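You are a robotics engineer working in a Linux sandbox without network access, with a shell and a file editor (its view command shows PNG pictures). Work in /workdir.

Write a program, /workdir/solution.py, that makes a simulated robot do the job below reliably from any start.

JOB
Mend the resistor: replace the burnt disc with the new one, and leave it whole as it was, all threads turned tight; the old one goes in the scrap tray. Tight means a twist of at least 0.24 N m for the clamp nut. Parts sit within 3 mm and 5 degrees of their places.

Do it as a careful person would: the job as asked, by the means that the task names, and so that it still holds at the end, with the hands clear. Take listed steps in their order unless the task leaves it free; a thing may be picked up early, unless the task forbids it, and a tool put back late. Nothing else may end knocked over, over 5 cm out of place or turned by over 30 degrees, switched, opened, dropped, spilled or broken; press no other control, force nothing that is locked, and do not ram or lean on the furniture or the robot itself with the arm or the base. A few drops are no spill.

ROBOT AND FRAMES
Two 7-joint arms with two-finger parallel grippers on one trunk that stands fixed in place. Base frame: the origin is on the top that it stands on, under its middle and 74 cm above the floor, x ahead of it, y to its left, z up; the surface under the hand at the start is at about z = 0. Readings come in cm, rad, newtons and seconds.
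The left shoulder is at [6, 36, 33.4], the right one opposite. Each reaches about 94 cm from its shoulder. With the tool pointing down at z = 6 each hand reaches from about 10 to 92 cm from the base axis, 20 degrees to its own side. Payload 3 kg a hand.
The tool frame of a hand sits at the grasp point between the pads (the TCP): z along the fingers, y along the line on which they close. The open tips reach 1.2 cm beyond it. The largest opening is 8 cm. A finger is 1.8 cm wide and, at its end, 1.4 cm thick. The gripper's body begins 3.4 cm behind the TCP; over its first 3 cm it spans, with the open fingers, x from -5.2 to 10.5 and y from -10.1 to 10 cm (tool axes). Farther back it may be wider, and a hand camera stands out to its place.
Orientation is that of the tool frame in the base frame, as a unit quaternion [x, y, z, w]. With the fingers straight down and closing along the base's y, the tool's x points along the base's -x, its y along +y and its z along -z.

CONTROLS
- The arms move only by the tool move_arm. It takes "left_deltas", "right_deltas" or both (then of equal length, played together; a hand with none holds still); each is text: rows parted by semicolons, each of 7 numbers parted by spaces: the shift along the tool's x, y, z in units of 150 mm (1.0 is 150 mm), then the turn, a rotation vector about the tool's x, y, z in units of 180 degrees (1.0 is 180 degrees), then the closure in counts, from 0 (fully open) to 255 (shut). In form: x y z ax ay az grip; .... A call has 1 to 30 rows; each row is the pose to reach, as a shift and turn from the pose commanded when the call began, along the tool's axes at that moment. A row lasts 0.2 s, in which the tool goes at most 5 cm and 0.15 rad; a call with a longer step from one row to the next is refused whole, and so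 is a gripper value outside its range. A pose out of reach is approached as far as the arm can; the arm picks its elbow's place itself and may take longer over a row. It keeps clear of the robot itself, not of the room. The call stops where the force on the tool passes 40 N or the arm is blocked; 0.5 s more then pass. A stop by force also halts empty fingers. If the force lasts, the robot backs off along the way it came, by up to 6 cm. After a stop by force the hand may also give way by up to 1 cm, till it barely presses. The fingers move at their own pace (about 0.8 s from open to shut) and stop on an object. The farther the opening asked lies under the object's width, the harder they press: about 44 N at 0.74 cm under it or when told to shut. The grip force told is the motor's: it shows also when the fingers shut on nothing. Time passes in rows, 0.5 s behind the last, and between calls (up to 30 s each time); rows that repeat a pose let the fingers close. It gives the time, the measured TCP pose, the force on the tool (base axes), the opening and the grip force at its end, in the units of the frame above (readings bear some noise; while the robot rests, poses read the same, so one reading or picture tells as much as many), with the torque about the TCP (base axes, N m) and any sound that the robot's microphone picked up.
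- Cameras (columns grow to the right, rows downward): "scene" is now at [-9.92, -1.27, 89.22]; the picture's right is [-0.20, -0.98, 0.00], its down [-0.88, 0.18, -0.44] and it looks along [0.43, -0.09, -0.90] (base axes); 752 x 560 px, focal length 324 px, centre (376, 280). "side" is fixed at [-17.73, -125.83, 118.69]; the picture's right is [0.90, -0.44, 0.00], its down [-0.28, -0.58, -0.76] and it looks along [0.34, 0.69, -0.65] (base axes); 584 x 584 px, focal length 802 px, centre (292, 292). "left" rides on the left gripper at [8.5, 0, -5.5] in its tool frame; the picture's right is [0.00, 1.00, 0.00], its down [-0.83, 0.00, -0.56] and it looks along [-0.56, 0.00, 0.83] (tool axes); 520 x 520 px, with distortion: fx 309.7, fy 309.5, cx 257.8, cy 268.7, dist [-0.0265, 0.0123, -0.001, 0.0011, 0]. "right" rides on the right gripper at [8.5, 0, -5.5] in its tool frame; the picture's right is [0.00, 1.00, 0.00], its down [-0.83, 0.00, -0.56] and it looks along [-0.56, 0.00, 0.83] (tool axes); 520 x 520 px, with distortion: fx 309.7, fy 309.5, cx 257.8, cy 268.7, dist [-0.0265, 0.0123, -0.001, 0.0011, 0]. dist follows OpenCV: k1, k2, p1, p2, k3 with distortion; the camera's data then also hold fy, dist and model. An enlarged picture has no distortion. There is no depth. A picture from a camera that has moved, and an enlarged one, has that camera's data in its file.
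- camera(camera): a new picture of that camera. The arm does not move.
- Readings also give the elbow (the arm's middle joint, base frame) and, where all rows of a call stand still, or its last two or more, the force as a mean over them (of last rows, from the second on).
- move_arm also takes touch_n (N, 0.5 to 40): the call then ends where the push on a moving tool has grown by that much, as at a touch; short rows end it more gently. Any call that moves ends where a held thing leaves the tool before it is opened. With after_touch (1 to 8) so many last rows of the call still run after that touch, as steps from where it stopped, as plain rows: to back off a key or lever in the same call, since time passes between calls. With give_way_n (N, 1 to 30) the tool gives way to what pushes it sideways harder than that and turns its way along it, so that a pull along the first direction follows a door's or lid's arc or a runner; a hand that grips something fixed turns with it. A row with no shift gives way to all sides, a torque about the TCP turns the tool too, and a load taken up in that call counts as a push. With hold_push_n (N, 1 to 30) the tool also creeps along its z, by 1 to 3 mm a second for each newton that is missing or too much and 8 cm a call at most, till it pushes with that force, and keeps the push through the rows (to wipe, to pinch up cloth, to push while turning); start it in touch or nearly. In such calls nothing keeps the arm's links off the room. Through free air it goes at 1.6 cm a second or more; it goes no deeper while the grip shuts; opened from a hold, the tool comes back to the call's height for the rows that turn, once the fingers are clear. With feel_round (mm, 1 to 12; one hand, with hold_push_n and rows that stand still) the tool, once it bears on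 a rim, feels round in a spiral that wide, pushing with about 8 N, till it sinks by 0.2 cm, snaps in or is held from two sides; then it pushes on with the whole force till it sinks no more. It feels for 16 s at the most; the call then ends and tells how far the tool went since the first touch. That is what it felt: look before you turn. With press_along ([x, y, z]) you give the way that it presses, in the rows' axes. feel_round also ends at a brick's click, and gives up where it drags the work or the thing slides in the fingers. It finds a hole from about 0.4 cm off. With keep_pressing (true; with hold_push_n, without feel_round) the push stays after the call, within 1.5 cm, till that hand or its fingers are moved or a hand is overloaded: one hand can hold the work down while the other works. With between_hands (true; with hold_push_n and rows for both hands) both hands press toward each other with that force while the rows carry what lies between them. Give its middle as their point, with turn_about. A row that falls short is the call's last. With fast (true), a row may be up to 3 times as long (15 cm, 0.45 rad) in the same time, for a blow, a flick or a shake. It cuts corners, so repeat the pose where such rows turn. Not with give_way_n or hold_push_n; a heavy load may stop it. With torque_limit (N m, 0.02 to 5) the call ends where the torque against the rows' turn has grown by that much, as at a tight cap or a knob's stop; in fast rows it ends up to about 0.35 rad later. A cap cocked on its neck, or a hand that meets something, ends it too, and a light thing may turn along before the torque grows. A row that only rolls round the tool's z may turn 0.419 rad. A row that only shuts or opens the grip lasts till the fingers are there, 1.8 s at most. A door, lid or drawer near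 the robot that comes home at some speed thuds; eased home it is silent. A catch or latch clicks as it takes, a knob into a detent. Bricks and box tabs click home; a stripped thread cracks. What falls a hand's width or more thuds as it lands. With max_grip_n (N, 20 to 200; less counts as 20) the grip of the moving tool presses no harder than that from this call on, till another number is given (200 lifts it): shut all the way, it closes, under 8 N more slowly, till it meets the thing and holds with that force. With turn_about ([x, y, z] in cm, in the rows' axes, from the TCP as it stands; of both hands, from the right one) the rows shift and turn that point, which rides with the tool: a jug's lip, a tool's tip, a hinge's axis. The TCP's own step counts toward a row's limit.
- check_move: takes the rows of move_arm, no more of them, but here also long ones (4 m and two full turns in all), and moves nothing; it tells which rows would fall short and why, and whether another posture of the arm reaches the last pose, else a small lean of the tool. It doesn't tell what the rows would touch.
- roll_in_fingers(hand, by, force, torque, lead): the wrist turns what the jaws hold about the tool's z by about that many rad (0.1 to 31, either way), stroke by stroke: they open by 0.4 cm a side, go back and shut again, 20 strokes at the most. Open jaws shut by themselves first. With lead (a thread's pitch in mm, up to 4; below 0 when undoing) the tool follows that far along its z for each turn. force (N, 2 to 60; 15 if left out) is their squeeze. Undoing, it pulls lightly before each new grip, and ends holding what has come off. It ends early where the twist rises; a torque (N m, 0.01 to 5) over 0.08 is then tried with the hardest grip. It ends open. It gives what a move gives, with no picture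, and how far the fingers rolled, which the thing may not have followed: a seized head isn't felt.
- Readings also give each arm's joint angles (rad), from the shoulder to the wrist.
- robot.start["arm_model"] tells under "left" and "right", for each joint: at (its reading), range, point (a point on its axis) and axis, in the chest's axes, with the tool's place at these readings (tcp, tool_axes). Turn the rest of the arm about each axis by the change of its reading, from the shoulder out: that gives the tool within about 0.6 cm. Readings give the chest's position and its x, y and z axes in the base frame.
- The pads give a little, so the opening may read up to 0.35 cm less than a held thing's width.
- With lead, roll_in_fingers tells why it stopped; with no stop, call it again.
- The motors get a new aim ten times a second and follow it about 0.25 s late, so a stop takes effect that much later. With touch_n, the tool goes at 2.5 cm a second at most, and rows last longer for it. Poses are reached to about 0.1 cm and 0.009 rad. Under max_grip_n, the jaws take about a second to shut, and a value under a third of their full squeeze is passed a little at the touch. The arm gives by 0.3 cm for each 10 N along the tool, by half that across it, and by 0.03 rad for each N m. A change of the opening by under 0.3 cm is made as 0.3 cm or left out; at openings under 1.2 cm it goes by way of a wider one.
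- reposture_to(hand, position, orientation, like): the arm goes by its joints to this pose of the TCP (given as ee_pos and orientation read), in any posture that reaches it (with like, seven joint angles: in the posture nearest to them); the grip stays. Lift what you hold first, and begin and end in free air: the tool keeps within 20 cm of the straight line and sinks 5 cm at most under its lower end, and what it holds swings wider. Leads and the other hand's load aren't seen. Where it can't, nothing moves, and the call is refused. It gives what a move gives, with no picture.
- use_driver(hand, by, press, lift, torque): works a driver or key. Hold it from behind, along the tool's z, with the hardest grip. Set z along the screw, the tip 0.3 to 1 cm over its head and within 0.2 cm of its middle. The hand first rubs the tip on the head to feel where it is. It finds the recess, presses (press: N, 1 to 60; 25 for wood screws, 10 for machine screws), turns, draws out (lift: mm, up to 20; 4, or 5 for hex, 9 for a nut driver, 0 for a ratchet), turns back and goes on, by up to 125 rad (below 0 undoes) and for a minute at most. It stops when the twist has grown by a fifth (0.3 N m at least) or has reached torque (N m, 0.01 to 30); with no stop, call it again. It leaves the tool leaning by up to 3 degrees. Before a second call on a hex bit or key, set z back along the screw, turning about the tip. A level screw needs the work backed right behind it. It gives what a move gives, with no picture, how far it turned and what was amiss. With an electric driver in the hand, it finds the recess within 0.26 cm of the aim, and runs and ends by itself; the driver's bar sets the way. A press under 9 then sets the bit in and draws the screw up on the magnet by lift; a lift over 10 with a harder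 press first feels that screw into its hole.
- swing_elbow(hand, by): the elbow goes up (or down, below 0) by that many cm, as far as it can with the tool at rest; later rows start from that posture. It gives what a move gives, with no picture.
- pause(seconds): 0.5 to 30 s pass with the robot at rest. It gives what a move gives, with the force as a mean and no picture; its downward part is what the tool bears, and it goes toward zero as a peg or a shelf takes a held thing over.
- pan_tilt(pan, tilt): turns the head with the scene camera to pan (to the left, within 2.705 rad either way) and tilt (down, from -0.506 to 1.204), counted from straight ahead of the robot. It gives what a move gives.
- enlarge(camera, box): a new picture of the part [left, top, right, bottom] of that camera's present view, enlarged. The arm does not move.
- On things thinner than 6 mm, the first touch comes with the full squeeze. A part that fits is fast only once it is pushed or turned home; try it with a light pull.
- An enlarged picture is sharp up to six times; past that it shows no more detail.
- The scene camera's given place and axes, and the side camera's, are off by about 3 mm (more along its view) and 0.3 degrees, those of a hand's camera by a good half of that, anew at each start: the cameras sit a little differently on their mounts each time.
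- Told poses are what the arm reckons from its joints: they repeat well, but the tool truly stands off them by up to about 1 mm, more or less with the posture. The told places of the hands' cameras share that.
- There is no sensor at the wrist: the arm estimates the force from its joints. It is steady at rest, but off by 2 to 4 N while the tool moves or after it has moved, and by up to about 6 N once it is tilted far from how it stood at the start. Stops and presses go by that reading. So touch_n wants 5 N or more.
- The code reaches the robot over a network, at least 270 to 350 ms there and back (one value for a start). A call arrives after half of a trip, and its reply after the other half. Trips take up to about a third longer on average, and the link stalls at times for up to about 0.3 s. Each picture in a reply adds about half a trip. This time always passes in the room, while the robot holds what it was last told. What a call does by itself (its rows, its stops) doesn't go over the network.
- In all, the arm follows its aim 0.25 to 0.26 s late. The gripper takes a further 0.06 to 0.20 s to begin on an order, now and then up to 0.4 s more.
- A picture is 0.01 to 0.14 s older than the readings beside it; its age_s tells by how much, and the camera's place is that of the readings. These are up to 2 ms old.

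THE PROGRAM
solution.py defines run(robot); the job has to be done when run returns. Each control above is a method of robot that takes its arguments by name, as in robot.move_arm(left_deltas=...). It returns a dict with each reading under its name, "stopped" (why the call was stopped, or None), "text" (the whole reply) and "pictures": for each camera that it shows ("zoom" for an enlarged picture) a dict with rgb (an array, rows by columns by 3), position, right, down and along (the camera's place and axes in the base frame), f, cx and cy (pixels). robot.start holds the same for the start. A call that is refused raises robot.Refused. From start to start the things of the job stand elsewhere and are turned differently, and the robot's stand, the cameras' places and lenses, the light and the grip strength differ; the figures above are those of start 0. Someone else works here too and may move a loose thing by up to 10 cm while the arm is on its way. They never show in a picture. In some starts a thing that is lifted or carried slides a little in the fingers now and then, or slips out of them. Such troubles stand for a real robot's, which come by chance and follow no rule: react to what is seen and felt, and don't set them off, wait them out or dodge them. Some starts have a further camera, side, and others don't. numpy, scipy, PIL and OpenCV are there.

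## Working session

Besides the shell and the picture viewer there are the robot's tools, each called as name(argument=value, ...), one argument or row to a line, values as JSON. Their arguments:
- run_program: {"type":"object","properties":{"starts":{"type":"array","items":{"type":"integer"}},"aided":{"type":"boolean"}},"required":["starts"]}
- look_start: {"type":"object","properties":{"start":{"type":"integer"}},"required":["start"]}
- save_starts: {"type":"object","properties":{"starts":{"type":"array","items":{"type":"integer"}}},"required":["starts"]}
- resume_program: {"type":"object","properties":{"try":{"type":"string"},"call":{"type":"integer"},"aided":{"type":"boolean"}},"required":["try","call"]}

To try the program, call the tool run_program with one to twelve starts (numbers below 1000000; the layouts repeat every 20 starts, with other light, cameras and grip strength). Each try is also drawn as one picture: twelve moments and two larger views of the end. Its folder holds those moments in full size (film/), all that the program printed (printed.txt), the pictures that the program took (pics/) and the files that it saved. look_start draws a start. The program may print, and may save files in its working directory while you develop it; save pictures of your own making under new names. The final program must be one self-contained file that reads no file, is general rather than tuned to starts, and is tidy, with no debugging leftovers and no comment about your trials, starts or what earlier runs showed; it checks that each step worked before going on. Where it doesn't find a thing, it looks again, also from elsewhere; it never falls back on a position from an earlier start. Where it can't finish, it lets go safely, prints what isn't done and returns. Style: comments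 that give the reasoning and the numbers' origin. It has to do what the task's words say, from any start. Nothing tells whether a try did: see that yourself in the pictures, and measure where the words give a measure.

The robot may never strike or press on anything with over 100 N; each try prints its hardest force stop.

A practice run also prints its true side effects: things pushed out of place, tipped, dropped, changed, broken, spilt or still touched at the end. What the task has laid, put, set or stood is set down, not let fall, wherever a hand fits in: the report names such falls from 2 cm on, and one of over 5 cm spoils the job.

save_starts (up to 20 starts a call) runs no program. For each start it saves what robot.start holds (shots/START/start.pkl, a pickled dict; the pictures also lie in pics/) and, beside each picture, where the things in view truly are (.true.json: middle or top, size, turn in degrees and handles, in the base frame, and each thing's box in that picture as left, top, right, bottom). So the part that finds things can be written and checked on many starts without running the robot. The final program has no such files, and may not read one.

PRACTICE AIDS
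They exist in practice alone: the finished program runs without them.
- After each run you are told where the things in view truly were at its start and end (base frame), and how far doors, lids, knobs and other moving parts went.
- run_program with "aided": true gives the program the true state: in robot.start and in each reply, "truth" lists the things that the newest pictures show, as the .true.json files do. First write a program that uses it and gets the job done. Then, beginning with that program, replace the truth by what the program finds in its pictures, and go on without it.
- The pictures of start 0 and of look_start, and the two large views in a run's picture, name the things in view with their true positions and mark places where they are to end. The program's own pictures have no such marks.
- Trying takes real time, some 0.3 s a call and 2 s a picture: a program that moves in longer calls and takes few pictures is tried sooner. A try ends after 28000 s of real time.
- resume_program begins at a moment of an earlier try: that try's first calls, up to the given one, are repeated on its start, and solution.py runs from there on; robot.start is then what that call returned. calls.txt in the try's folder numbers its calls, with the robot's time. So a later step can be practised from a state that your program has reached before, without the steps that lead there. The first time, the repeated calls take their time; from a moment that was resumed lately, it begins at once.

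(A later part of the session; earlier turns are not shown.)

```bash
cd /workdir && sed -n 1,420p src/e_job.py
```

```text
# ----------------------------------------------------------------------------------------------
# The job
# ----------------------------------------------------------------------------------------------

HOME = np.array([36.0, 54.0, 44.0])   # of the left hand, the right one opposite: off the head's view
MIDDLE = np.array([35.0, 0.0, 0.0])   # of the mat
PALM = 3.4          # from the TCP back to the gripper's body
LEAN = 37.0         # low on the rod the palm would hit its tip; leaning, it passes 5 mm behind it
TRAY_LEAN = 30.0    # steeper, so that the hand's ridge stays 1 cm over the tray's rim
FLOOR = 0.4         # of the tray and of the dish
HOVER = 7.0         # from this far over its goal the hand takes its last look
PLAY = 1.4          # the open fingers stand this much wider than the part
NEAR_ROBOT = 16.0   # nothing is set down at a smaller x: the arms' columns stand there
FOLDED = 37.0       # nearer than this to its shoulder, the arm's elbow is close to its stop
STACK_FIT = 0.50    # the rings have play, which costs a true fit many edges; false fits get 0.3 to 0.45
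TRIES = 8           # of each step

TIGHT = 0.24        # N m, as the job asks
TWIST_DOUBT = 0.1   # N m: how well the twist can be measured
NUT_PLAY = 0.9      # the fingers open by this much between two strokes
THREAD = 6 * PITCH  # the nut's way from where the thread takes to where it meets the plate
STROKE = 288.0      # degrees: what the wrist can turn, with 20 to spare at either end
FIRST_TURN = 160.0  # degrees: enough for the thread to hold the nut
BY_FEEL = 110.0     # degrees: more than the count of the turns can be out by
PUSH = 15.0         # N down on the nut: the loose foot then stands 0.7 N m instead of 0.45


@dataclass(eq=False)
class Part:
    name: str
    kind: Kind
    where: str = "rod"           # or "mat" (the dish counts as that), "hand", "tray" or "lost"
    base: np.ndarray = None      # middle of its underside where it lies on the mat, or was lost
    raised: float = 0.0          # the nut, over its seat on the rod
    lean: float = 0.0            # of the hand that holds it level
    bad_yaws: tuple = ()         # from where the hand failed to get it

    @property
    def width(self):
        return 2 * self.kind.radius

    def hold(self, lean):
        """The TCP's place from its underside. A leaning finger's corner hangs 1.5 cm under the TCP."""
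        return UP * (max(self.kind.height - 0.3, 1.65) if lean else self.kind.hold)

    def lean_at(self, seat):
        """The lean that the hand needs to hold it at this height on the rod."""
        return 0.0 if seat + self.kind.hold + PALM > ROD_TOP + 0.5 else LEAN


class Job:
    def __init__(self, robot):
        self.robot = robot
        self.arm, self.idle_arm = Arm(robot, "right"), Arm(robot, "left")
        self.head = View(robot.start["pictures"]["scene"])
        self.stack = [Part(name, kind) for name, kind in (      # the order that the leaflet shows
            ("lowest disc", DISC), ("lower fin", FIN), ("middle disc", DISC), ("upper fin", FIN),
            ("top disc", DISC), ("pressure plate", PLATE), ("clamp nut", NUT))]
        self.nut, self.new_disc = self.stack[-1], Part("new disc", DISC, "mat")
        self.parts = self.stack + [self.new_disc]
        self.rod = self.foot = self.tray = self.dish = self.leaflet = None

    def mend(self):
        self.persist(self.get_ready)
        self.persist(self.calibrate)
        taken_off = []
        while not self.persist(self.burnt_is_on_top):
            taken_off.append(self.stack[-1])
            self.persist(self.bring, self.stack[-1], "mat")
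        self.persist(self.bring, self.stack[-1], "tray")
        for part in [self.new_disc] + taken_off[::-1]:
            self.persist(self.bring, part, "rod")
        self.persist(self.tighten)
        self.go_home()

    def get_ready(self):
        self.idle_arm.travel(Pose(HOME, 0.0))
        self.survey()

    def persist(self, step, *arguments):
        """Do a step. After a setback, see anew where everything stands, and go on from there."""
        for tried in range(TRIES):
            try:
                if tried:
                    self.free_the_hand()
                    self.survey()
                return step(*arguments)
            except Setback as setback:
                print(f"Setback: {setback}.")
        raise Trouble(f"a step failed {TRIES} times")

    def bring(self, part, goal):
        """Get a part to the mat, the tray or the rod, stage by stage from wherever it is."""
        for _ in range(TRIES):
            if part.where == goal:
                return
            if part.where == "lost":
                self.search(part)
            elif part.where == "rod":
                self.lift_off(part)
            elif part.where == "mat":
                self.pick_up(part, part.lean_at(self.top) if goal == "rod" else LEAN)
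            else:
                {"mat": self.park, "tray": self.scrap, "rod": self.mount}[goal](part)
        raise Setback(f"the {part.name} does not get to the {goal}")

    @property
    def held(self):
        return next((part for part in self.parts if part.where == "hand"), None)

    def free_the_hand(self):
        """Keep a part that is safely in the hand; else open, so as not to drag the resistor along."""
        if part := self.held:
            point = self.arm.point
            at_rod = np.linalg.norm(flat(point) - self.rod) < 1.5 and point[2] < ROD_TOP + 1.3
            if at_rod or not self.arm.held_width:
                part.where, part.base = "lost", flat(point)
        if not self.held:
            self.arm.open(max(self.arm.opening, 2 * FIN.radius + PLAY))

    def go_home(self):
        """Take the hand out of the head's view, and the arm out of any awkward posture."""
        home = Pose(HOME * [1, -1, 1], 0.0, self.held.lean if self.held else 0.0)
        if self.arm.can_follow(waypoints(self.arm.pose, home)):
            self.arm.travel(home)
        else:
            self.arm.get_up()
        if self.arm.point[2] > TRAVEL - 2:
            self.arm.reposture(home)

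    # ---- Knowing where things are ----

    def overviews(self, near, radius):
        """Pictures of this part of the mat: from the head, then from the hand in three places."""
        self.go_home()
        reply = self.robot.enlarge(camera="scene", box=self.head.box_round(near, radius))
        yield View(reply["pictures"]["zoom"], gain=self.head.gain)
        for y in (-25.0, 0.0, 22.0):
            self.arm.travel(Pose(np.array([38.0, y, 40.0]), 0.0, LEAN))      # the camera looks down
            yield self.arm.look(near, radius)

    def survey(self):
        """Find the resistor, the tray, the dish and the leaflet."""
        wanted = {"resistor": box_marks(FOOT, "dark"), "tray": box_marks(TRAY, "red"),
                  "dish": box_marks(DISH, "white"), "leaflet": leaflet_marks()}
        found = {}
        for view in self.overviews(MIDDLE, 48.0):
            for name in list(wanted):
                *place, score = match_marks(view, wanted[name], MIDDLE, 55.0)
                if score > 0.35:
                    found[name] = place
                    del wanted[name]
            if not wanted:
                break
        else:
            raise Trouble(f"the {' and the '.join(wanted)} could not be found")
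        self.foot = Solid(*found["resistor"], FOOT)
        self.tray = Solid(*found["tray"], TRAY, hollow=True)
        self.dish = Solid(*found["dish"], DISH, hollow=True)
        self.leaflet = leaflet_solids(*found["leaflet"])
        # What the hand camera has measured is kept, unless it is off by more than a survey can be.
        if self.rod is None or np.linalg.norm(self.rod - self.foot.centre) > 1.8:
            self.rod = self.foot.centre
        if self.new_disc.base is None:
            self.new_disc.base = self.dish.centre + FLOOR * UP

    def floor_under(self, point):
        if self.foot.level_gap(point) < 0:
            return FOOT[2]
        return FLOOR if min(self.dish.level_gap(point), self.tray.level_gap(point)) < 0 else 0.0

    def solids(self, but=None, stack=True):
        """All that the hand could knock against, except what it is after."""
        posts = [post(part.base, part.kind.radius, part.kind.height) for part in self.parts
                 if part.where == "mat" and part is not but]
        if stack:
            posts.append(post(self.rod, 3.5, 17.5))
        return [self.foot, self.tray, self.dish, *self.leaflet, *posts]

    @property
    def top(self):
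        """The height at which the next part will lie on the rod."""
        return SEAT + sum(part.kind.height for part in self.stack)

    def fit_stack(self, height_doubt=0.05):
        """Look at the stack: where it stands, if it is as it ought to be now; and the picture."""
        drums, rings, z = list(ROD), [], SEAT
        for part in self.stack:
            z += part.raised
            drums += [(r, z + low, z + high) for r, low, high in part.kind.drums]
            rings += [(r, z + height) for r, height in part.kind.rings]
            z += part.kind.height
        view = self.arm.look(self.rod + UP * (z - 1), 5.0)
        fits = fit_near(view, (drums, rings), self.rod, 2.0, height_doubt)
        if not fits or fits[0].share < STACK_FIT:
            raise Setback("the stack is not where or as it should be")
        return fits[0].base, view

    def measure_rod(self):
        """Measure where the rod stands now: its foot is loose, and slides under small forces."""
        base, view = self.fit_stack()
        # The rings have 0.5 mm of play, so the stud's own tip tells best where the rod is.
        tip = refine(view, (ROD, STUD_TIP), flat(base), UP, 0.01)
        trusted = tip.share > GOOD_FIT and np.linalg.norm(flat(tip.base - base)) < 0.1
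        self.rod = flat(tip.base if trusted and self.nut.where != "rod" else base)
        return view

    def calibrate(self):
        """See the stack from opposite sides: the camera's error cancels in the mean of the two."""
        seen = []
        for turn in (90, 180, 0):
            self.arm.travel(Pose(self.rod + UP * TRAVEL, self.stroke_yaw + turn))
            seen.append((self.fit_stack(height_doubt=0.3)[0], self.arm.axes))
            self.rod = flat(seen[-1][0])
        self.rod = flat(seen[1][0] + seen[2][0]) / 2
        errors = np.array([(base - self.rod) @ axes for base, axes in seen])
        if np.ptp(errors[:, :2], axis=0).max() > 0.2:
            raise Setback("the resistor moved while it was measured")
        self.arm.camera_error = errors.mean(axis=0)

    def locate(self, part):
        """See from close by where the part lies, near its noted place."""
        near = flat(part.base) + UP * self.floor_under(part.base)
        view = self.arm.look(near + UP * part.kind.height / 2, part.kind.radius + 2.5)
        bases = fits_of(view, part.kind, near, 2.4, height_doubt=0.3)
        if not bases:
            part.where = "lost"
            raise Setback(f"the {part.name} is not where it was")
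        part.base = bases[0] if abs(bases[0][2] - near[2]) > 0.25 else flat(bases[0]) + near[2] * UP
        on_red = view.share_of("red", part.base + circle(part.kind.radius + 0.6)) > 0.4
        part.where = "tray" if part.kind is BURNT and on_red else "mat"

    def search(self, part):
        """Find a part that slipped away or was moved: on the rod, near its last place, anywhere."""
        if np.linalg.norm(flat(part.base) - self.rod) < 3.0 and self.fell_on_rod(part):
            return
        others = [other.base for other in self.parts if other.where in ("mat", "tray")]
        for near, reach in ((flat(part.base), 13.0), (MIDDLE, 45.0)):
            for view in self.overviews(near, reach + 3):
                for base in fits_of(view, part.kind, near, reach, height_doubt=0.3):
                    if on_mat(base) and all(np.linalg.norm(flat(base - b)) > 2.0 for b in others):
                        part.where, part.base = "mat", base
                        return
        raise Trouble(f"the {part.name} could not be found")

    def shows_on_rod(self, kind, height):
        """Look whether a part of this kind lies at this height on the rod."""
        seat = self.rod + UP * height
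        bases = fits_of(self.arm.look(seat, 5.0), kind, seat, 1.0, height_doubt=0.3)
        return bool(bases) and abs(bases[0][2] - height) < 0.4

    def fell_on_rod(self, part):
        """Look whether the part lies in its place on the rod, and note it if so."""
        raised = THREAD if part is self.nut else 0.0
        self.arm.travel(self.pose_at_rod(part, self.top).at_height(TRAVEL))
        if self.shows_on_rod(part.kind, self.top + raised):
            part.where, part.raised = "rod", raised
            self.stack.append(part)
        return part.where == "rod"

    # ---- Choosing poses ----

    def lookout(self, pose, place):
        """Where the hand stops to look before it goes down; drawn back, to see past a held part."""
        above = pose.above(HOVER) if place == "mat" else pose.at_height(TRAVEL)
        back = (7.0 if pose.lean else 2.0) if self.held else 0.0
        return above.at(above.point + back * heading(pose.yaw))

    def visit(self, pose, place):
        """The way to a pose by its lookout, and straight up again."""
        lookout, above = self.lookout(pose, place), pose.above(HOVER)
        down = [lookout.toward(above, 0.5), above, above.toward(pose, 0.5), pose]
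        up = [pose.toward(pose.at_height(TRAVEL + 3), k / 6) for k in range(1, 7)]
        return waypoints(self.arm.pose, lookout) + down + up

    def grips(self, part, base, lean, ahead=0.0):
        """Poses from all sides that hold the part at this place, or that far toward the hand's side."""
        return [Pose(base + part.hold(lean) + ahead * heading(yaw), yaw, lean)
                for yaw in self.stroke_yaw + np.arange(-15, 315, 15)]

    def best_of(self, poses, part, place, roomy=False):
        """The pose with most room for the hand and the joints; None if the hand can't get in and out."""
        ways, yaws = [self.visit(pose, place) for pose in poses], np.array([pose.yaw for pose in poses])
        gap, leeway = self.arm.linkage.rehearse(self.arm.reading("joint angles"), ways, part.width + PLAY,
                                                self.solids(but=part, stack=place != "rod"))
        # Room beyond 1 cm and 0.5 rad is worth nothing more; then the shortest turn decides.
        merit = np.minimum(gap, 1) + np.sqrt(np.clip(leeway, 0, 0.5)) - (leeway < 0.01)
        merit -= np.abs(yaws - self.arm.pose.yaw) / 1000
        merit -= 0.4 * sum(np.abs(yaws - bad) < 20 for bad in part.bad_yaws)
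        free = (gap > 0.8) & (leeway > 0.3) if roomy else gap > 0
        for best in np.argsort(-merit):
            if free[best] and self.arm.can_follow(ways[best]):
                return poses[best]
        return None

    def pose_at_rod(self, part, seat):
        if part is self.nut:
            return Pose(self.rod + UP * seat + part.hold(0.0), self.stroke_yaw + STROKE)
        pose = self.best_of(self.grips(part, self.rod + UP * seat, part.lean_at(seat)), part, "rod")
        if pose is None:
            raise Setback("the hand cannot get at the rod")
        return pose

    def free_spot(self, part):
        """A pose that sets the held part on bare mat near the resistor, with room all round."""
        spots = self.rod + grid(30.0, 3.0)
        room = np.min([solid.level_gap(spots) for solid in self.solids()], axis=0)
        spots = spots[(room > part.kind.radius + 3.5) & (spots[:, 0] > NEAR_ROBOT)]
        cramped = np.maximum(FOLDED - np.linalg.norm(spots - flat(self.arm.shoulder), axis=1), 0)
        spots = spots[np.argsort(np.linalg.norm(spots - self.rod, axis=1) + 4 * cramped)]
        for roomy in (True, False):
            for spot in spots[:60]:
                if pose := self.best_of(self.grips(part, spot, part.lean), part, "mat", roomy):
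                    return pose
        raise Setback(f"there is no room for the {part.name}")

    # ---- Taking ----

    def hover_over_top(self, yaw=None):
        """Bring the open hand over the stack's top part; gives the pose that grips it, and a picture."""
        part = self.stack[-1]
        pose = self.pose_at_rod(part, self.top - part.kind.height + part.raised)
        pose = Pose(pose.point, pose.yaw if yaw is None else yaw, pose.lean)
        self.arm.opening = part.width + PLAY
        self.arm.travel(pose.at_height(TRAVEL))
        view = self.measure_rod()
        return pose.at(self.rod + UP * pose.point[2]), view

    def burnt_is_on_top(self):
        if not self.stack:
            raise Trouble("no disc is burnt")
        part = self.stack[-1]
        if part.kind is DISC:
            _, view = self.hover_over_top()
            face = face_of(DISC, self.rod + UP * (self.top - DISC.height))
            if view.share_of(BURNT.colour, face) > view.share_of(DISC.colour, face):
                part.name, part.kind = "burnt disc", BURNT
        return part.kind is BURNT

    def close_on(self, part, pose):
        """Come straight down round a part, by feel, and grip it."""
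        self.arm.move(pose.at_height(self.arm.point[2]))
        self.arm.move(pose, touch_n=TOUCH)
        if self.arm.point[2] - pose.point[2] > 0.3 or not self.arm.grip(part.width):
            part.bad_yaws += (pose.yaw,)
            raise Setback(f"the fingers did not get round the {part.name}")
        part.lean, part.bad_yaws = pose.lean, ()

    def lift_off(self, part):
        """Take the top part off the rod."""
        if part is self.nut:
            self.undo()
        else:
            self.close_on(part, self.hover_over_top()[0])
        self.stack.pop()
        part.where = "hand"
        # Slowly and by feel, so that a ring that jams does not lift the resistor with it.
        clear = self.arm.pose.at_height(ROD_TOP + 0.5 + part.hold(part.lean)[2])
        if not any(self.arm.move(clear, touch_n=TOUCH + 2) for _ in range(4)):
            raise Setback(f"the {part.name} sticks on the rod")

    def pick_up(self, part, lean):
        """Take a part from where it lies, with this lean if there is room for it. Look first."""
        pose = (self.best_of(self.grips(part, part.base, lean), part, "mat")
                or self.best_of(self.grips(part, part.base, LEAN - lean), part, "mat"))
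        if pose is None:
            part.where = "lost"
            raise Setback(f"the hand cannot get at the {part.name}")
        self.arm.opening = part.width + PLAY
        self.arm.travel(self.lookout(pose, "mat"))
        self.locate(part)
        if part.where == "mat":
            self.close_on(part, pose.at(part.base + part.hold(pose.lean)))
            part.where = "hand"

    # ---- Putting ----

    def set_down(self, part, pose):
        """Lower the part till it touches, let go, and see that it lies there."""
        self.arm.move(pose.above(HOVER), pose.above(3.5))
        self.arm.move(pose.above(0.8), touch_n=TOUCH)
        self.arm.move(pose.above(-0.8), step=0.2, touch_n=TOUCH)
        if self.arm.point[2] - pose.point[2] > 0.6:
            raise Setback(f"something is in the way of the {part.name}")
        self.arm.open(part.width + PLAY)
        part.where, part.base = "lost", flat(pose.point)
        self.arm.move(pose.above(HOVER))
        self.locate(part)

    def park(self, part):
        pose = self.free_spot(part)
        self.arm.travel(self.lookout(pose, "mat"))
        spot, reach = flat(pose.point), part.kind.radius + 1.5
        if self.arm.look(spot, reach + 1).share_of("mat", spot + grid(reach, 0.5)) < 0.85:
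            raise Setback(f"something lies where the {part.name} was to go")
        self.set_down(part, pose)

    def scrap(self, part):
        """Lay the burnt disc in the tray. That stands so near the shoulder that the hand has to lean."""
        if not part.lean:
            return self.park(part)
        # Tipped by the steeper hand, the disc's edge hangs 3 mm lower. Near the tray's wall the
        # hand's ridge comes down outside the rim, so there the hand may keep its lean.
        middle = self.tray.centre + FLOOR * UP
        steep = [pose for ahead in (-1.5, 0.0, 1.5)
                 for pose in self.grips(part, middle + 0.3 * UP, TRAY_LEAN, ahead)]
        pose = self.best_of(steep + self.grips(part, middle, LEAN, ahead=2.7), part, "tray")
        if pose is None:
            raise Setback("the hand cannot get at the tray")
        self.arm.travel(self.lookout(pose, "tray"))
        view = self.arm.look(self.tray.centre, 14.0)
        centre, yaw, score = match_marks(view, box_marks(TRAY, "red"), self.tray.centre, 4.0)
        shift = centre - self.tray.centre
        if score < 0.5 or np.linalg.norm(shift) > 2.5:
            raise Setback("the tray is not where it was")
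        self.tray.centre, self.tray.yaw = centre, yaw
        self.set_down(part, pose.at(pose.point + shift))
```

```bash
cd /workdir && sed -n 420,900p src/e_job.py
```

```text
    def measure_grip(self, part):
        """The held part's underside in the tool frame and the lean that makes it level.

        None if it has slid so far in the fingers that it had better be gripped anew.
        """
        pose, axes = self.arm.pose, self.arm.axes
        base = pose.point - part.hold(part.lean)
        view = self.arm.look(base + UP * part.kind.height / 2, part.kind.radius + 1.3)
        level = fit_near(view, part.kind.shape, base, 0.6, height_doubt=0.3)[0]
        tipped = refine(view, part.kind.shape, level.base, UP, 0.3, hinge=axes[:, 1])
        fit = tipped if tipped.share > level.share + 0.05 else level
        tilt = np.degrees(np.arcsin(fit.axis @ heading(pose.yaw)))
        if fit.share < GOOD_FIT or abs(tilt) > 4 or np.linalg.norm(fit.base - base) > 0.7:
            return None
        return (fit.base - pose.point) @ axes, pose.lean - tilt

    def slide_on(self, goal):
        """Lower the held part down the rod; it may catch on the stud's tip and on the sleeve's rim."""
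        for _ in range(4):
            self.arm.move(goal.above(-0.05), touch_n=TOUCH + 2)
            if self.arm.point[2] - goal.point[2] < 0.25:
                return True
            self.arm.feel_for_hole()
            felt = flat(self.arm.point - goal.point)
            goal, self.rod = goal.at(goal.point + felt), self.rod + felt
        return False

    def mount(self, part):
        """Put the held part on the rod. One camera measures both, so its errors cancel."""
        if part.lean != part.lean_at(self.top):
            return self.park(part)
        pose = self.pose_at_rod(part, self.top)
        self.arm.travel(self.lookout(pose, "rod"))
        self.measure_rod()
        grip = self.measure_grip(part)
        if grip is None:
            return self.park(part)

        def with_underside_at(height, turn=0.0):
            level = Pose(self.rod, pose.yaw + turn, grip[1])
            return level.at(self.rod + UP * height - level.axes @ grip[0])

        self.arm.move(with_underside_at(ROD_TOP + 2.5))
        self.arm.move(with_underside_at(ROD_TOP + 0.4))      # a short move ends more exactly
        if part is self.nut:
            on_stud = self.slide_on(with_underside_at(self.top + THREAD))
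            seated = on_stud and self.start_thread(with_underside_at)
        else:
            seated = self.slide_on(with_underside_at(self.top))
        if not seated:
            self.arm.move(self.arm.pose.at_height(TRAVEL), touch_n=2 * TOUCH)
            raise Setback(f"the {part.name} did not go on the rod")
        self.arm.open(part.width + PLAY)
        self.stack.append(part)
        part.where = "rod"
        if part is not self.nut:
            self.arm.move(self.arm.pose.at_height(TRAVEL))
            self.measure_rod()

    # ---- The nut ----

    @property
    def stroke_yaw(self):
        """Where an undoing stroke begins, so that it lies midway in the wrist's range."""
        return self.arm.bearing(self.rod) - 106

    def round_nut(self, yaw):
        """Open the fingers and turn them back to this yaw, at the nut's present height."""
        self.arm.opening, self.arm.held_width = self.nut.width + NUT_PLAY, 0.0
        self.arm.roll(yaw - self.arm.pose.yaw)
        self.arm.move(Pose(self.rod + UP * (self.top - NUT.height + self.nut.raised + NUT.hold), yaw))

    def grip_nut(self):
        if not self.arm.grip(self.nut.width):
            raise Setback("the fingers did not find the nut")

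    def holds_fast(self):
        """Try the nut with a light pull; the resistor weighs more than that."""
        return not self.arm.move(self.arm.pose.above(0.6), step=0.1, touch_n=TOUCH + 1)

    def undo(self):
        """Unscrew the nut stroke by stroke, and end holding it."""
        nut = self.nut
        self.close_on(nut, self.hover_over_top(self.stroke_yaw)[0])
        for _ in range(12):
            if not nut.raised:
                self.arm.roll(60.0, step=0.2, wait=4, hold_push_n=PUSH)
                self.arm.ease_off()
            self.arm.roll(self.stroke_yaw + STROKE - self.arm.pose.yaw)
            nut.raised = min(nut.raised + PITCH * STROKE / 360, THREAD)
            if nut.raised == THREAD and not self.holds_fast():
                return
            self.round_nut(self.stroke_yaw)
            self.grip_nut()
        raise Setback("the nut does not come off")

    def start_thread(self, with_underside_at):
        """Give the nut on the stud a first turn; True if the thread then holds it."""
        taking = self.top + THREAD
        # About the rod's axis, not the hand's: the nut may sit a little off the middle.
        self.arm.move(*[with_underside_at(taking, turn) for turn in np.linspace(0, -FIRST_TURN, 23)[1:]],
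                      hold_push_n=5)
        self.nut.raised = THREAD - PITCH * FIRST_TURN / 360
        return self.holds_fast()

    def stroke(self, degrees, slow, **limit):
        """Grip the nut, screw it in (slowly and pressing down, if asked) and let go.

        Gives the twist that the nut stood at the end, or None if the limit ended the stroke. The
        reading errs by up to 0.35 N m with the wrist's angle; against the open hand's that drops out.
        """
        start = self.arm.pose.yaw
        if start - degrees < self.stroke_yaw:
            start = self.stroke_yaw + STROKE
        self.round_nut(start)
        self.grip_nut()
        pace = dict(step=0.1, wait=4, hold_push_n=PUSH) if slow else {}
        free = self.arm.roll(-degrees, **pace, **limit)
        self.nut.raised = max(self.nut.raised - PITCH * (start - self.arm.pose.yaw) / 360, 0.0)
        loaded = self.arm.reading("ft_torque")[2]
        if slow:
            self.arm.ease_off()
        self.arm.open(self.nut.width + NUT_PLAY)
        return loaded - self.arm.reading("ft_torque")[2] if free else None

    def comes_tight(self):
        """Turn on in steps of 12 degrees, each worth 0.13 N m; False if the nut still runs free."""
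        for _ in range(4):
            twist = self.stroke(12.0, slow=True)
            if not TWIST_DOUBT < twist < 2 * TIGHT:
                break
        return twist > TIGHT

    def tighten(self):
        """Quick strokes bring the nut near the plate, slow ones onto it, and short ones make it tight."""
        nut = self.nut
        if self.arm.point[2] > TRAVEL - 1:
            self.close_on(nut, self.hover_over_top()[0])
        for _ in range(24):
            left = 360 * nut.raised / PITCH - BY_FEEL
            slow = left < 60
            # The limits lie under the twist that turns the foot; a quick stroke reads less steadily.
            degrees, limit = (140.0, 0.35) if slow else (min(STROKE, left), 0.5)
            twist = self.stroke(degrees, slow, torque_limit=limit)
            if (twist is None or twist > TWIST_DOUBT) and self.comes_tight():
                nut.raised = 0.0
                break
        else:
            raise Setback("the nut did not come tight")
        self.arm.move(self.arm.pose.at_height(TRAVEL))
        if not self.shows_on_rod(NUT, self.top - NUT.height):
            raise Setback("the nut is not down on the plate")

    # ---- Giving up ----

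    def let_go(self):
        """Set down what is in the hand, where that can be done, and take the hand away."""
        try:
            self.free_the_hand()
            if self.held:
                self.park(self.held)
            self.go_home()
        except (Setback, Trouble, self.robot.Refused) as why:
            print(f"The hand could not be cleared: {why}.")

    def left_to_do(self):
        return ([f"the {part.name} is not in the tray" for part in self.parts
                 if part.kind is BURNT and part.where != "tray"]
                + [f"the {part.name} is not on the rod" for part in self.parts
                   if part.kind is not BURNT and part.where != "rod"])


def run(robot):
    job = Job(robot)
    try:
        job.mend()
        print("The resistor is mended, and the burnt disc is in the scrap tray.")
    except (Setback, Trouble, robot.Refused) as why:
        job.let_go()
        print(f"Stopped: {why}. Not done: {'; '.join(job.left_to_do() or ['the nut may not be tight'])}.")
```

```bash
cd /workdir && cat src/t_pop.py src/t_fake.py src/z_dev.py build.sh sub.py; ls runs | tail -20; for r in runs/028* runs/029*; do echo $r; cat $r/printed.txt | head -40; done
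```

```text
def run(robot):
    robot = _Proxy(robot)
    arm = fake_arm(robot, 6.84)
    rng = np.random.default_rng(1)
    def state():
        T = arm.reply.get("truth") or []
        fins = sorted([t for t in T if t["name"] == "cooling fin" and t["centre"][2] > 5], key=lambda t: t["centre"][2])
        foot = [t for t in T if t["name"] == "blue disc" and abs(t["centre"][2] - 6.1) < .5][0]
        return np.array([fins[1]["centre"][2], fins[1]["yaw"], fins[0]["yaw"], foot["yaw"]]), np.array(foot["centre"])
    p0 = arm.pose
    def play(**o):
        arm.reply = arm.robot.move_arm(**arm.deltas([STILL]), **o)
    for variant in ("deeper", "plain", "max30"):
        out = []
        for k in range(30):
            c = state()[1]
            goal = Pose(flat(c) + UP * (12.45 - (0.4 if variant == "deeper" else 0)) + np.r_[rng.normal(0, 0.07, 2), 0], p0.yaw + rng.uniform(-20, 20), 37)
            arm.move(goal)
            a = state()[0]
            if variant == "two-stage":
                arm.opening = 5.6; play()
            arm.opening = 0
            play(**({"max_grip_n": 30} if variant == "max30" else {}))
            b = state()[0]
            out.append("%s%s w%.2f" % ((b - a).round(1).tolist(), "STOP" if arm.reply["stopped"] else "", arm.reading("gripper_width")) if abs(b - a)[0] > 0.15 or abs(b-a)[2] > 1.5 else ".")
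            arm.opening = 6.84; play()
        _print(variant, " | ".join(out))

def fake_arm(robot, opening):
    arm = Arm.__new__(Arm)
    arm.robot, arm.side, arm.reply = robot, "right", robot.start
    arm.opening, arm.held_width = opening, 0.0
    class L: model = dict(point=np.array([[6, -36, 0.]]), axis=np.array([[0, 0, -1.]] * 7), tool_axes=np.array([[0, 0, -1.]] * 3))
    arm.linkage = L; arm.shoulder = L.model["point"][0]; arm.first_angles = np.array([0.012, -0.342, 0.003, 2.292, -0.002, 1.192, 0.016])
    return arm
def yaws(arm):
    T = arm.reply.get("truth") or []
    return [[t["yaw"] for t in T if t["name"] == n and abs(t["centre"][2] - z) < 0.5][:1] for n, z in (("clamp nut", 16.5), ("blue disc", 6.1))]
def fake_job(robot, opening, rod):
    job = Job.__new__(Job); job.robot = robot; job.arm = fake_arm(robot, opening)
    job.stack = [Part(n, k) for n, k in (("a", DISC), ("b", FIN), ("c", DISC), ("d", FIN), ("e", DISC), ("f", PLATE), ("clamp nut", NUT))]
    job.nut = job.stack[-1]; job.parts = list(job.stack); job.rod = np.array(rod)
    return job


# ---- development logging (not in the final program) ----
import pickle, time, traceback, os
from PIL import Image
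np.set_printoptions(precision=2, suppress=True, linewidth=200)
_LOG = []
_N = {"call": 0, "t": 0.0, "truth": None, "pic": 0}
def log(*a):
    with open("log.txt", "a") as f: print(*a, file=f)
class _Proxy:
    def __init__(s, robot): s._r = robot; s.start = robot.start; s.Refused = robot.Refused
    def __getattr__(s, name):
        fn = getattr(s._r, name)
        def call(**kw):
            r = fn(**kw); _N["call"] += 1
            if "t" in r: _N["t"] = r["t"]
            short = {k: (v if not k.endswith("deltas") else "%d rows" % (v.count(";") + 1)) for k, v in kw.items()}
            h = "left" if "left_deltas" in kw else "right"
            extra = [l for l in r["text"].split("\n") if not l.startswith(("left", "right", "chest", "head", "t:", "stopped"))]
            if h + "_ee_pos" in r:
                log("  #%d %.1f %s %s p%s F%s Tz %s w%s j%s %s %s" % (_N["call"], _N["t"], name, short, r[h + "_ee_pos"], r[h + "_force"], r[h + "_ft_torque"][2], r[h + "_gripper_width"], np.array(r[h + "_joint angles"]), r["stopped"] or "", extra or ""))
            else:
                log("  #%d %s %s %s" % (_N["call"], name, short, r["text"][:150] if name == "check_move" else ""))
            if r.get("truth"):
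                log("     truth", "; ".join("%s %s %s t%s" % (t["name"], t.get("centre"), t.get("yaw"), t.get("tilt")) for t in r["truth"] if "centre" in t and t["name"] != "leaflet"))
            if r.get("pictures", {}).get("zoom"):
                pickle.dump(dict(pic=r["pictures"]["zoom"], truth=r.get("truth")), open("p%03d.pkl" % _N["call"], "wb"))
            return r
        return call
def _trace(cls, names):
    for n in names:
        def wrap(fn, n=n):
            def inner(self, *a, **k):
                if n == "bring":
                    log("#%d t=%.0f" % (_N["call"], _N["t"]))
                log("%s(%s)" % (n, ", ".join(getattr(x, "name", None) or (str(x) if not callable(x) else "fn") for x in a)))
                out = fn(self, *a, **k)
                if n in ("calibrate",): log("   rod", self.rod.round(3).tolist(), "camera error", self.arm.camera_error.round(3).tolist())
                elif n == "measure_rod": log("   rod", self.rod.round(3).tolist())
                elif n == "survey": log("   ", self.foot, self.tray, self.dish, self.leaflet[0])
                elif n in ("locate", "search"): log("   ->", a[0].where, a[0].base)
                elif n in ("fit_stack", "hover_over_top"): pass
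                elif out is not None and not isinstance(out, View): log("   %s ->" % n, out)
                return out
            return inner
        if hasattr(cls, n): setattr(cls, n, wrap(getattr(cls, n)))
_trace(Job, "bring survey calibrate measure_rod locate search fell_on_rod shows_on_rod go_home free_the_hand pose_at_rod free_spot burnt_is_on_top close_on lift_off pick_up set_down park scrap measure_grip slide_on stroke comes_tight mount holds_fast undo start_thread tighten".split())
AUDIT = True
_tighten = Job.tighten
def _audited(self):
    _tighten(self)
    if AUDIT and self.arm.reply.get("truth"):
        def yaws():
            T = self.arm.reply["truth"]
            return [[t["yaw"] for t in T if t["name"] == n and abs(t["centre"][2] - z) < 0.5][:1] for n, z in (("clamp nut", 16.5), ("blue disc", 6.1))]
        log("AUDIT begins")
        self.arm.move(self.pose_at_rod(self.nut, 15.6), touch_n=6)
        a = yaws(); self.grip_nut(); self.arm.roll(-22, step=0.05); b = yaws()
        print("audit (nut, foot) before", a, "after a free 22 degree turn", b)
        self.arm.open(4.7); self.arm.move(self.arm.pose.at_height(TRAVEL))
Job.tighten = _audited
_refine = refine
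def refine(view, shape, *a, **k):
    out = _refine(view, shape, *a, **k)
    if shape[1] is STUD_TIP or k.get("hinge") is not None: log("     refine", out.base.round(3).tolist(), out.axis.round(3).tolist(), round(out.share, 2))
    return out
_fit_near = fit_near
def fit_near(view, shape, *a, **k):
    out = _fit_near(view, shape, *a, **k)
    log("     fits", [(f.base.round(3).tolist(), round(f.share, 2)) for f in out[:2]])
    return out
_print = print
def print(*a, **k):
    if "file" in k: return _print(*a, **k)
    _print("#%d t=%.0f" % (_N["call"], _N["t"]), *a); log("PRINT", *a)
_run = run
def run(robot):
    try: _run(_Proxy(robot))
    except Exception: print(traceback.format_exc()[-1500:])
    print("end")
#!/bin/bash
cd /workdir
cat src/a_head.py src/b_vision.py src/c_plan.py src/d_arm.py src/e_job.py > solution.py
[ "$1" = dev ] && cat src/z_dev.py >> solution.py
python3 -c "import ast;ast.parse(open('/workdir/solution.py').read())" && wc -l solution.py
def sub(path, old, new, n=1):
    s = open(path).read()
    assert s.count(old) == n, (path, old, s.count(old))
    open(path, "w").write(s.replace(old, new))
A, E, C, H, V = "src/d_arm.py", "src/e_job.py", "src/c_plan.py", "src/a_head.py", "src/b_vision.py"
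020_start7
021_start7
022_start10
022_start11
022_start12
022_start13
022_start8
022_start9
023_start11
024_start11
024_start14
024_start15
024_start16
024_start19
024_start9
025_start15
026_start15
027_start15
028_start14
029_start14
runs/028_start14
plain [0.0, 0.0, 0.0, 0.0] w5.24 | [0.0, 1.0, 0.0, 0.0] w5.29 | [0.0, 0.0, 0.0, 0.0] w5.24 | [0.0, 0.0, 0.0, 0.0] w5.21 | [0.0, 1.0, 0.0, 0.0] w5.18 | [0.6, -8.0, -7.0, -6.0] w5.21 | [0.0, 0.0, 0.0, 0.0] w5.29 | [0.0, 0.0, 0.0, 0.0] w5.24 | [0.0, 0.0, 0.0, 0.0] w5.29 | [0.0, 0.0, 0.0, 0.0] w5.24
two-stage [0.0, 0.0, 0.0, 0.0] w5.32 | [0.0, 0.0, 0.0, 0.0] w5.26 | [0.0, 0.0, 0.0, 0.0] w5.32 | [0.0, 0.0, 0.0, 0.0] w5.26 | [0.0, 0.0, 0.0, 0.0] w5.24 | [0.0, 0.0, 0.0, 0.0] w5.24 | [0.5, -1.0, -3.0, 0.0]STOP w5.32 | [0.0, 0.0, 0.0, 0.0] w5.32 | [0.0, 0.0, 0.0, 0.0] w5.18 | [0.0, 0.0, 0.0, 0.0] w5.32
deeper [0.0, 0.0, 0.0, 0.0] w5.35 | [0.0, 0.0, 0.0, 0.0] w5.29 | [0.0, 0.0, 0.0, 0.0] w5.24 | [0.0, 0.0, 0.0, 0.0] w5.32 | [0.0, 1.0, 0.0, 0.0] w5.18 | [0.0, 0.0, 0.0, 0.0] w5.32 | [0.0, 0.0, 0.0, 0.0] w5.32 | [0.0, 0.0, 0.0, 0.0] w5.32 | [0.0, 0.0, 0.0, 0.0] w5.29 | [0.0, 0.0, 0.0, 0.0] w5.29
max30 [0.0, 0.0, 0.0, 0.0] w5.32 | [0.0, 0.0, 0.0, 0.0] w5.32 | [0.0, 0.0, 0.0, 0.0] w5.35 | [0.0, -1.0, 0.0, 0.0] w5.32 | [0.0, 0.0, 0.0, 0.0] w5.29 | [0.0, 0.0, 0.0, 0.0] w5.35 | [0.0, 1.0, 0.0, 0.0] w5.24 | [0.0, 0.0, 0.0, 0.0] w5.32 | [0.0, -1.0, 0.0, 0.0] w5.32 | [0.0, 1.0, 0.0, 0.0] w5.35
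runs/029_start14
deeper . | . | . | . | . | . | . | . | . | . | . | . | . | . | . | . | . | . | . | . | . | . | . | . | . | . | . | . | . | .
plain . | . | . | . | . | . | . | . | . | . | . | . | . | . | . | . | . | . | . | . | . | . | . | . | . | . | . | . | . | .
max30 . | . | . | . | . | . | . | . | . | . | . | . | . | . | . | . | . | . | . | . | . | . | . | . | . | . | . | . | . | .
```

```bash
cd /workdir && cp -r src src_029 && grep -n -A14 "^set_down" runs/024_start19/log.txt | grep -v truth | cut -c1-220 | head -50; grep -n -A8 "^slide_on" runs/024_start19/log.txt | grep -v truth | cut -c1-220 | head -60
```

```text
135:set_down(clamp nut, Pose(point=array([33.04,  1.49,  1.65]), yaw=np.float64(23.618141909586782), lean=0.0))
136-  #55 127.8 move_arm {'right_deltas': '2 rows'} p[33.0, 1.46, 5.17] F[-1.3, 1.1, -0.5] Tz 0.2 w3.32 j[ 0.6   0.37  0.28  2.49 -0.34  0.31  0.78]  
138-  #56 129.7 move_arm {'right_deltas': '1 rows', 'touch_n': 6.0} p[33.06, 1.47, 2.39] F[-1.8, 0.7, -0.4] Tz -0.01 w3.32 j[ 0.65  0.45  0.22  2.47 -0.39  0.26  0.82]  
140-  #57 131.9 move_arm {'right_deltas': '8 rows', 'touch_n': 6.0} p[33.1, 1.53, 1.65] F[-2.3, 0.2, 0.3] Tz 0.15 w3.32 j[ 0.67  0.47  0.21  2.46 -0.4   0.24  0.83] stopped in row 7 (right hand): the force on the tool ch
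142-  #58 133.1 move_arm {'right_deltas': '1 rows'} p[33.1, 1.53, 1.64] F[-2.2, 0.4, -0.3] Tz 0.14 w4.72 j[ 0.67  0.47  0.21  2.46 -0.4   0.24  0.83]  
144-  #59 134.3 move_arm {'right_deltas': '2 rows'} p[32.91, 1.37, 8.68] F[-1.7, 0.1, -0.8] Tz -0.11 w4.72 j[ 0.55  0.26  0.35  2.53 -0.25  0.37  0.72]  
146-locate(clamp nut)
147-  #60 enlarge {'camera': 'right', 'box': [177, 183, 340, 347]} 
149-     fits [([32.936, 1.437, 0.2], np.float64(0.99)), ([33.026, 1.47, 0.044], np.float64(0.95))]
--
186:set_down(pressure plate, Pose(point=array([33.01, 22.5 ,  1.45]), yaw=np.float64(23.66760582358272), lean=0.0))
187-  #71 154.2 move_arm {'right_deltas': '2 rows'} p[32.99, 22.57, 4.89] F[-1.4, 1.5, -1.0] Tz 0.03 w3.85 j[ 0.78  0.76  0.38  1.8  -0.44  0.67  1.  ]  
189-  #72 156.1 move_arm {'right_deltas': '1 rows', 'touch_n': 6.0} p[32.95, 22.49, 2.26] F[-0.7, 0.9, -1.5] Tz 0.03 w3.85 j[ 0.79  0.81  0.37  1.78 -0.45  0.64  1.  ]  
191-  #73 158.5 move_arm {'right_deltas': '9 rows', 'touch_n': 6.0} p[33.1, 22.55, 1.48] F[-0.4, 1.1, -1.0] Tz -0.16 w3.85 j[ 0.79  0.83  0.36  1.78 -0.45  0.62  1.  ] stopped in row 8 (right hand): the force on the tool
193-  #74 159.7 move_arm {'right_deltas': '1 rows'} p[33.03, 22.45, 1.48] F[-0.2, 1.3, -1.0] Tz -0.14 w5.45 j[ 0.79  0.82  0.36  1.78 -0.45  0.61  1.01]  
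195-  #75 160.8 move_arm {'right_deltas': '2 rows'} p[33.0, 22.5, 8.45] F[-1.0, -0.5, 0.3] Tz -0.02 w5.45 j[ 0.75  0.68  0.41  1.83 -0.4   0.71  0.97]  
197-locate(pressure plate)
198-  #76 enlarge {'camera': 'right', 'box': [170, 174, 347, 350]} 
200-     fits [([33.05, 22.473, 0.13], np.float64(1.0)), ([33.071, 22.482, 0.088], np.float64(0.99))]
--
249:set_down(top disc, Pose(point=array([39.01, 34.49,  2.15]), yaw=np.float64(83.66205115217191), lean=0.0))
250-  #90 185.5 move_arm {'right_deltas': '2 rows'} p[38.9, 34.48, 5.6] F[-2.0, 0.8, -1.1] Tz -0.02 w4.31 j[ 0.89  1.19  0.45  0.98 -0.48  1.07 -0.15]  
252-  #91 187.4 move_arm {'right_deltas': '1 rows', 'touch_n': 6.0} p[39.02, 34.42, 2.99] F[-1.7, 1.1, 0.2] Tz 0.02 w4.31 j[ 0.89  1.23  0.44  0.96 -0.48  1.04 -0.15]  
254-  #92 189.7 move_arm {'right_deltas': '9 rows', 'touch_n': 6.0} p[39.07, 34.48, 2.17] F[-1.3, 0.5, 1.9] Tz -0.13 w4.31 j[ 0.9   1.26  0.44  0.93 -0.48  1.04 -0.16] stopped in row 7 (right hand): the force on the tool
256-  #93 190.8 move_arm {'right_deltas': '1 rows'} p[39.06, 34.48, 2.15] F[-1.3, 0.8, 1.4] Tz -0.15 w5.81 j[ 0.9   1.26  0.44  0.93 -0.48  1.04 -0.16]  
258-  #94 192.1 move_arm {'right_deltas': '2 rows'} p[38.93, 34.5, 9.22] F[-1.1, 0.5, -0.1] Tz 0.04 w5.81 j[ 0.87  1.11  0.46  1.02 -0.46  1.09 -0.15]  
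260-locate(top disc)
261-  #95 enlarge {'camera': 'right', 'box': [167, 168, 349, 350]} 
263-     fits [([39.099, 34.534, 0.112], np.float64(0.99)), ([39.099, 34.518, 0.138], np.float64(0.98))]
--
300:set_down(upper fin, Pose(point=array([33.02, 13.52,  1.65]), yaw=np.float64(128.65904096264038), lean=37.0))
301-  #106 214.0 move_arm {'right_deltas': '3 rows'} p[33.05, 13.47, 5.12] F[-2.5, -0.9, -1.1] Tz -0.01 w5.27 j[ 0.55  0.89  0.79  1.8  -1.14  1.42 -0.34]  
303-  #107 215.9 move_arm {'right_deltas': '1 rows', 'touch_n': 6.0} p[32.94, 13.56, 2.38] F[-3.2, -1.5, -1.3] Tz 0.05 w5.27 j[ 0.57  0.94  0.75  1.78 -1.16  1.4  -0.34]  
305-  #108 218.0 move_arm {'right_deltas': '8 rows', 'touch_n': 6.0} p[33.08, 13.6, 1.7] F[-3.1, -1.3, -0.1] Tz 0.01 w5.28 j[ 0.58  0.96  0.74  1.77 -1.17  1.39 -0.33] stopped in row 6 (right hand): the force on the tool
307-  #109 219.2 move_arm {'right_deltas': '1 rows'} p[33.08, 13.6, 1.69] F[-3.1, -1.3, -0.6] Tz 0.01 w6.88 j[ 0.58  0.96  0.74  1.77 -1.17  1.39 -0.33]  
309-  #110 220.4 move_arm {'right_deltas': '2 rows'} p[32.93, 13.46, 8.66] F[-1.8, 0.1, -1.2] Tz 0.09 w6.88 j[ 0.53  0.81  0.81  1.83 -1.08  1.44 -0.38]  
311-locate(upper fin)
312-  #111 enlarge {'camera': 'right', 'box': [163, 255, 350, 442]} 
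314-     fits [([33.05, 13.591, 0.041], np.float64(0.98)), ([33.046, 13.597, 0.013], np.float64(0.98))]
--
361:set_down(burnt disc, Pose(point=array([ 22.8, -24.5,   2.6]), yaw=np.float64(38.67351938149454), lean=30.0))
362-  #125 246.4 move_arm {'right_deltas': '5 rows'} p[22.9, -24.5, 6.1] F[-2.2, 0.0, -2.2] Tz 0.17 w4.3 j[-0.32  0.02  0.92  2.96 -0.07  0.69  0.  ]  
364-  #126 248.3 move_arm {'right_deltas': '1 rows', 'touch_n': 6.0} p[22.75, -24.5, 3.42] F[-2.2, -0.5, -2.7] Tz 0.07 w4.3 j[-0.32  0.22  0.81  2.93 -0.41  0.63  0.24]  
366-  #127 250.5 move_arm {'right_deltas': '9 rows', 'touch_n': 6.0} p[22.82, -24.55, 2.47] F[-1.8, -0.3, -1.7] Tz -0.07 w4.3 j[-0.28  0.28  0.73  2.91 -0.51  0.62  0.31] stopped in row 7 (right hand): the force on the t
368-  #128 251.7 move_arm {'right_deltas': '1 rows'} p[22.8, -24.54, 2.47] F[-1.9, -0.2, -1.0] Tz -0.03 w5.8 j[-0.28  0.28  0.73  2.91 -0.5   0.62  0.31]  
370-  #129 253.0 move_arm {'right_deltas': '2 rows'} p[22.81, -24.5, 9.63] F[-2.8, 0.4, -1.0] Tz 0.0 w5.8 j[-0.26 -0.26  1.    2.97  0.28  0.86 -0.26]  
372-locate(burnt disc)
373-  #130 enlarge {'camera': 'right', 'box': [175, 246, 342, 414]} 
375-     fits [([22.78, -24.431, 0.35], np.float64(0.94)), ([22.766, -24.446, 0.451], np.float64(0.94))]
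419:slide_on(Pose(point=array([21.03,  4.49, 10.42]), yaw=np.float64(23.673519381494543), lean=np.float64(36.87605070975036)))
420-  #143 277.4 move_arm {'right_deltas': '2 rows', 'touch_n': 8.0} p[21.0, 4.51, 10.5] F[-1.5, 1.3, -0.3] Tz 0.1 w4.32 j[ 0.1   0.59  0.96  2.27 -0.09  1.05  0.76] stopped in row 2 (right hand): the force on the tool c
422-   slide_on -> True
423-  #144 278.8 move_arm {'right_deltas': '1 rows'} p[21.0, 4.51, 10.5] F[-1.2, 1.5, -0.6] Tz 0.09 w5.82 j[ 0.1   0.59  0.96  2.27 -0.09  1.05  0.76]  
425-  #145 280.2 move_arm {'right_deltas': '3 rows'} p[20.98, 4.46, 22.44] F[-1.0, -0.1, -2.2] Tz 0.07 w5.82 j[-0.15  0.29  1.24  2.24  0.15  1.3   0.66]  
427-measure_rod()
--
481:slide_on(Pose(point=array([21.03,  4.54, 12.44]), yaw=np.float64(98.62815422362686), lean=np.float64(37.13705363422117)))
482-  #162 303.7 move_arm {'right_deltas': '2 rows', 'touch_n': 8.0} p[21.0, 4.54, 12.42] F[-3.1, -0.7, -3.3] Tz 0.13 w5.28 j[ 0.28  0.68  1.09  2.13 -0.73  1.48  0.13]  
484-   slide_on -> True
485-  #163 304.9 move_arm {'right_deltas': '1 rows'} p[21.02, 4.53, 12.41] F[-3.2, -0.5, -2.8] Tz 0.09 w6.88 j[ 0.29  0.68  1.08  2.13 -0.73  1.49  0.13]  
487-  #164 306.3 move_arm {'right_deltas': '3 rows'} p[21.01, 4.56, 22.52] F[-3.8, 0.1, -2.9] Tz 0.08 w6.88 j[ 0.13  0.49  1.29  2.1  -0.57  1.62  0.01]  
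489-measure_rod()
--
537:slide_on(Pose(point=array([21.  ,  4.4 , 14.31]), yaw=np.float64(83.65710892694929), lean=np.float64(0.08537815215947694)))
538-  #178 327.7 move_arm {'right_deltas': '2 rows', 'touch_n': 8.0} p[21.03, 4.38, 14.34] F[-2.6, 0.7, 0.7] Tz -0.08 w4.31 j[-0.35  0.46  1.47  2.57 -0.78  0.68  0.31]  
540-   slide_on -> True
541-  #179 328.9 move_arm {'right_deltas': '1 rows'} p[21.01, 4.39, 14.24] F[-2.1, 0.8, -0.9] Tz -0.03 w5.81 j[-0.35  0.46  1.46  2.57 -0.78  0.68  0.31]  
543-  #180 330.1 move_arm {'right_deltas': '2 rows'} p[20.99, 4.33, 22.48] F[-1.4, 1.9, -0.1] Tz 0.01 w5.81 j[-0.68  0.56  1.88  2.54 -0.69  0.92  0.27]  
545-measure_rod()
--
593:slide_on(Pose(point=array([21.01,  4.47, 15.88]), yaw=np.float64(23.667279962663997), lean=np.float64(0.20058945272214085)))
594-  #194 351.2 move_arm {'right_deltas': '1 rows', 'touch_n': 8.0} p[21.0, 4.49, 15.93] F[-1.9, 1.0, 0.1] Tz 0.18 w3.84 j[-0.2  -0.15  1.45  2.61  0.28  0.58  0.6 ] stopped in row 1 (right hand): the force on the tool 
596-   slide_on -> True
597-  #195 352.4 move_arm {'right_deltas': '1 rows'} p[21.0, 4.49, 15.92] F[-2.4, 0.9, -0.2] Tz 0.17 w5.44 j[-0.2  -0.15  1.45  2.61  0.28  0.58  0.6 ]  
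599-  #196 353.6 move_arm {'right_deltas': '2 rows'} p[20.95, 4.46, 22.49] F[-1.1, 1.6, -0.8] Tz 0.08 w5.44 j[ 0.13 -0.38  1.1   2.56  0.48  0.82  0.45]  
601-measure_rod()
--
649:slide_on(Pose(point=array([21.03,  4.5 , 17.87]), yaw=np.float64(251.62986212453603), lean=np.float64(0.3459280024042364)))
650-  #210 377.0 move_arm {'right_deltas': '1 rows', 'touch_n': 8.0} p[21.06, 4.58, 17.99] F[-2.2, 4.9, -0.4] Tz 0.02 w3.32 j[ 0.64 -0.09  0.58  2.62  0.09  0.6  -3.24] stopped in row 1 (right hand): the force on the too
652-   slide_on -> True
653-start_thread(fn)
654-  #211 382.2 move_arm {'right_deltas': '22 rows', 'hold_push_n': 5} p[21.01, 4.42, 17.9] F[-2.1, -1.0, 6.2] Tz -0.15 w3.31 j[ 0.47 -0.11  0.76  2.61  0.12  0.61 -0.48]  
656-holds_fast()
657-  #212 384.1 move_arm {'right_deltas': '7 rows', 'touch_n': 7.0} p[21.01, 4.42, 17.9] F[-1.1, 1.0, -0.3] Tz -0.14 w3.31 j[ 0.47 -0.11  0.76  2.61  0.12  0.61 -0.48] stopped in row 6 (right hand): the force on the too
```

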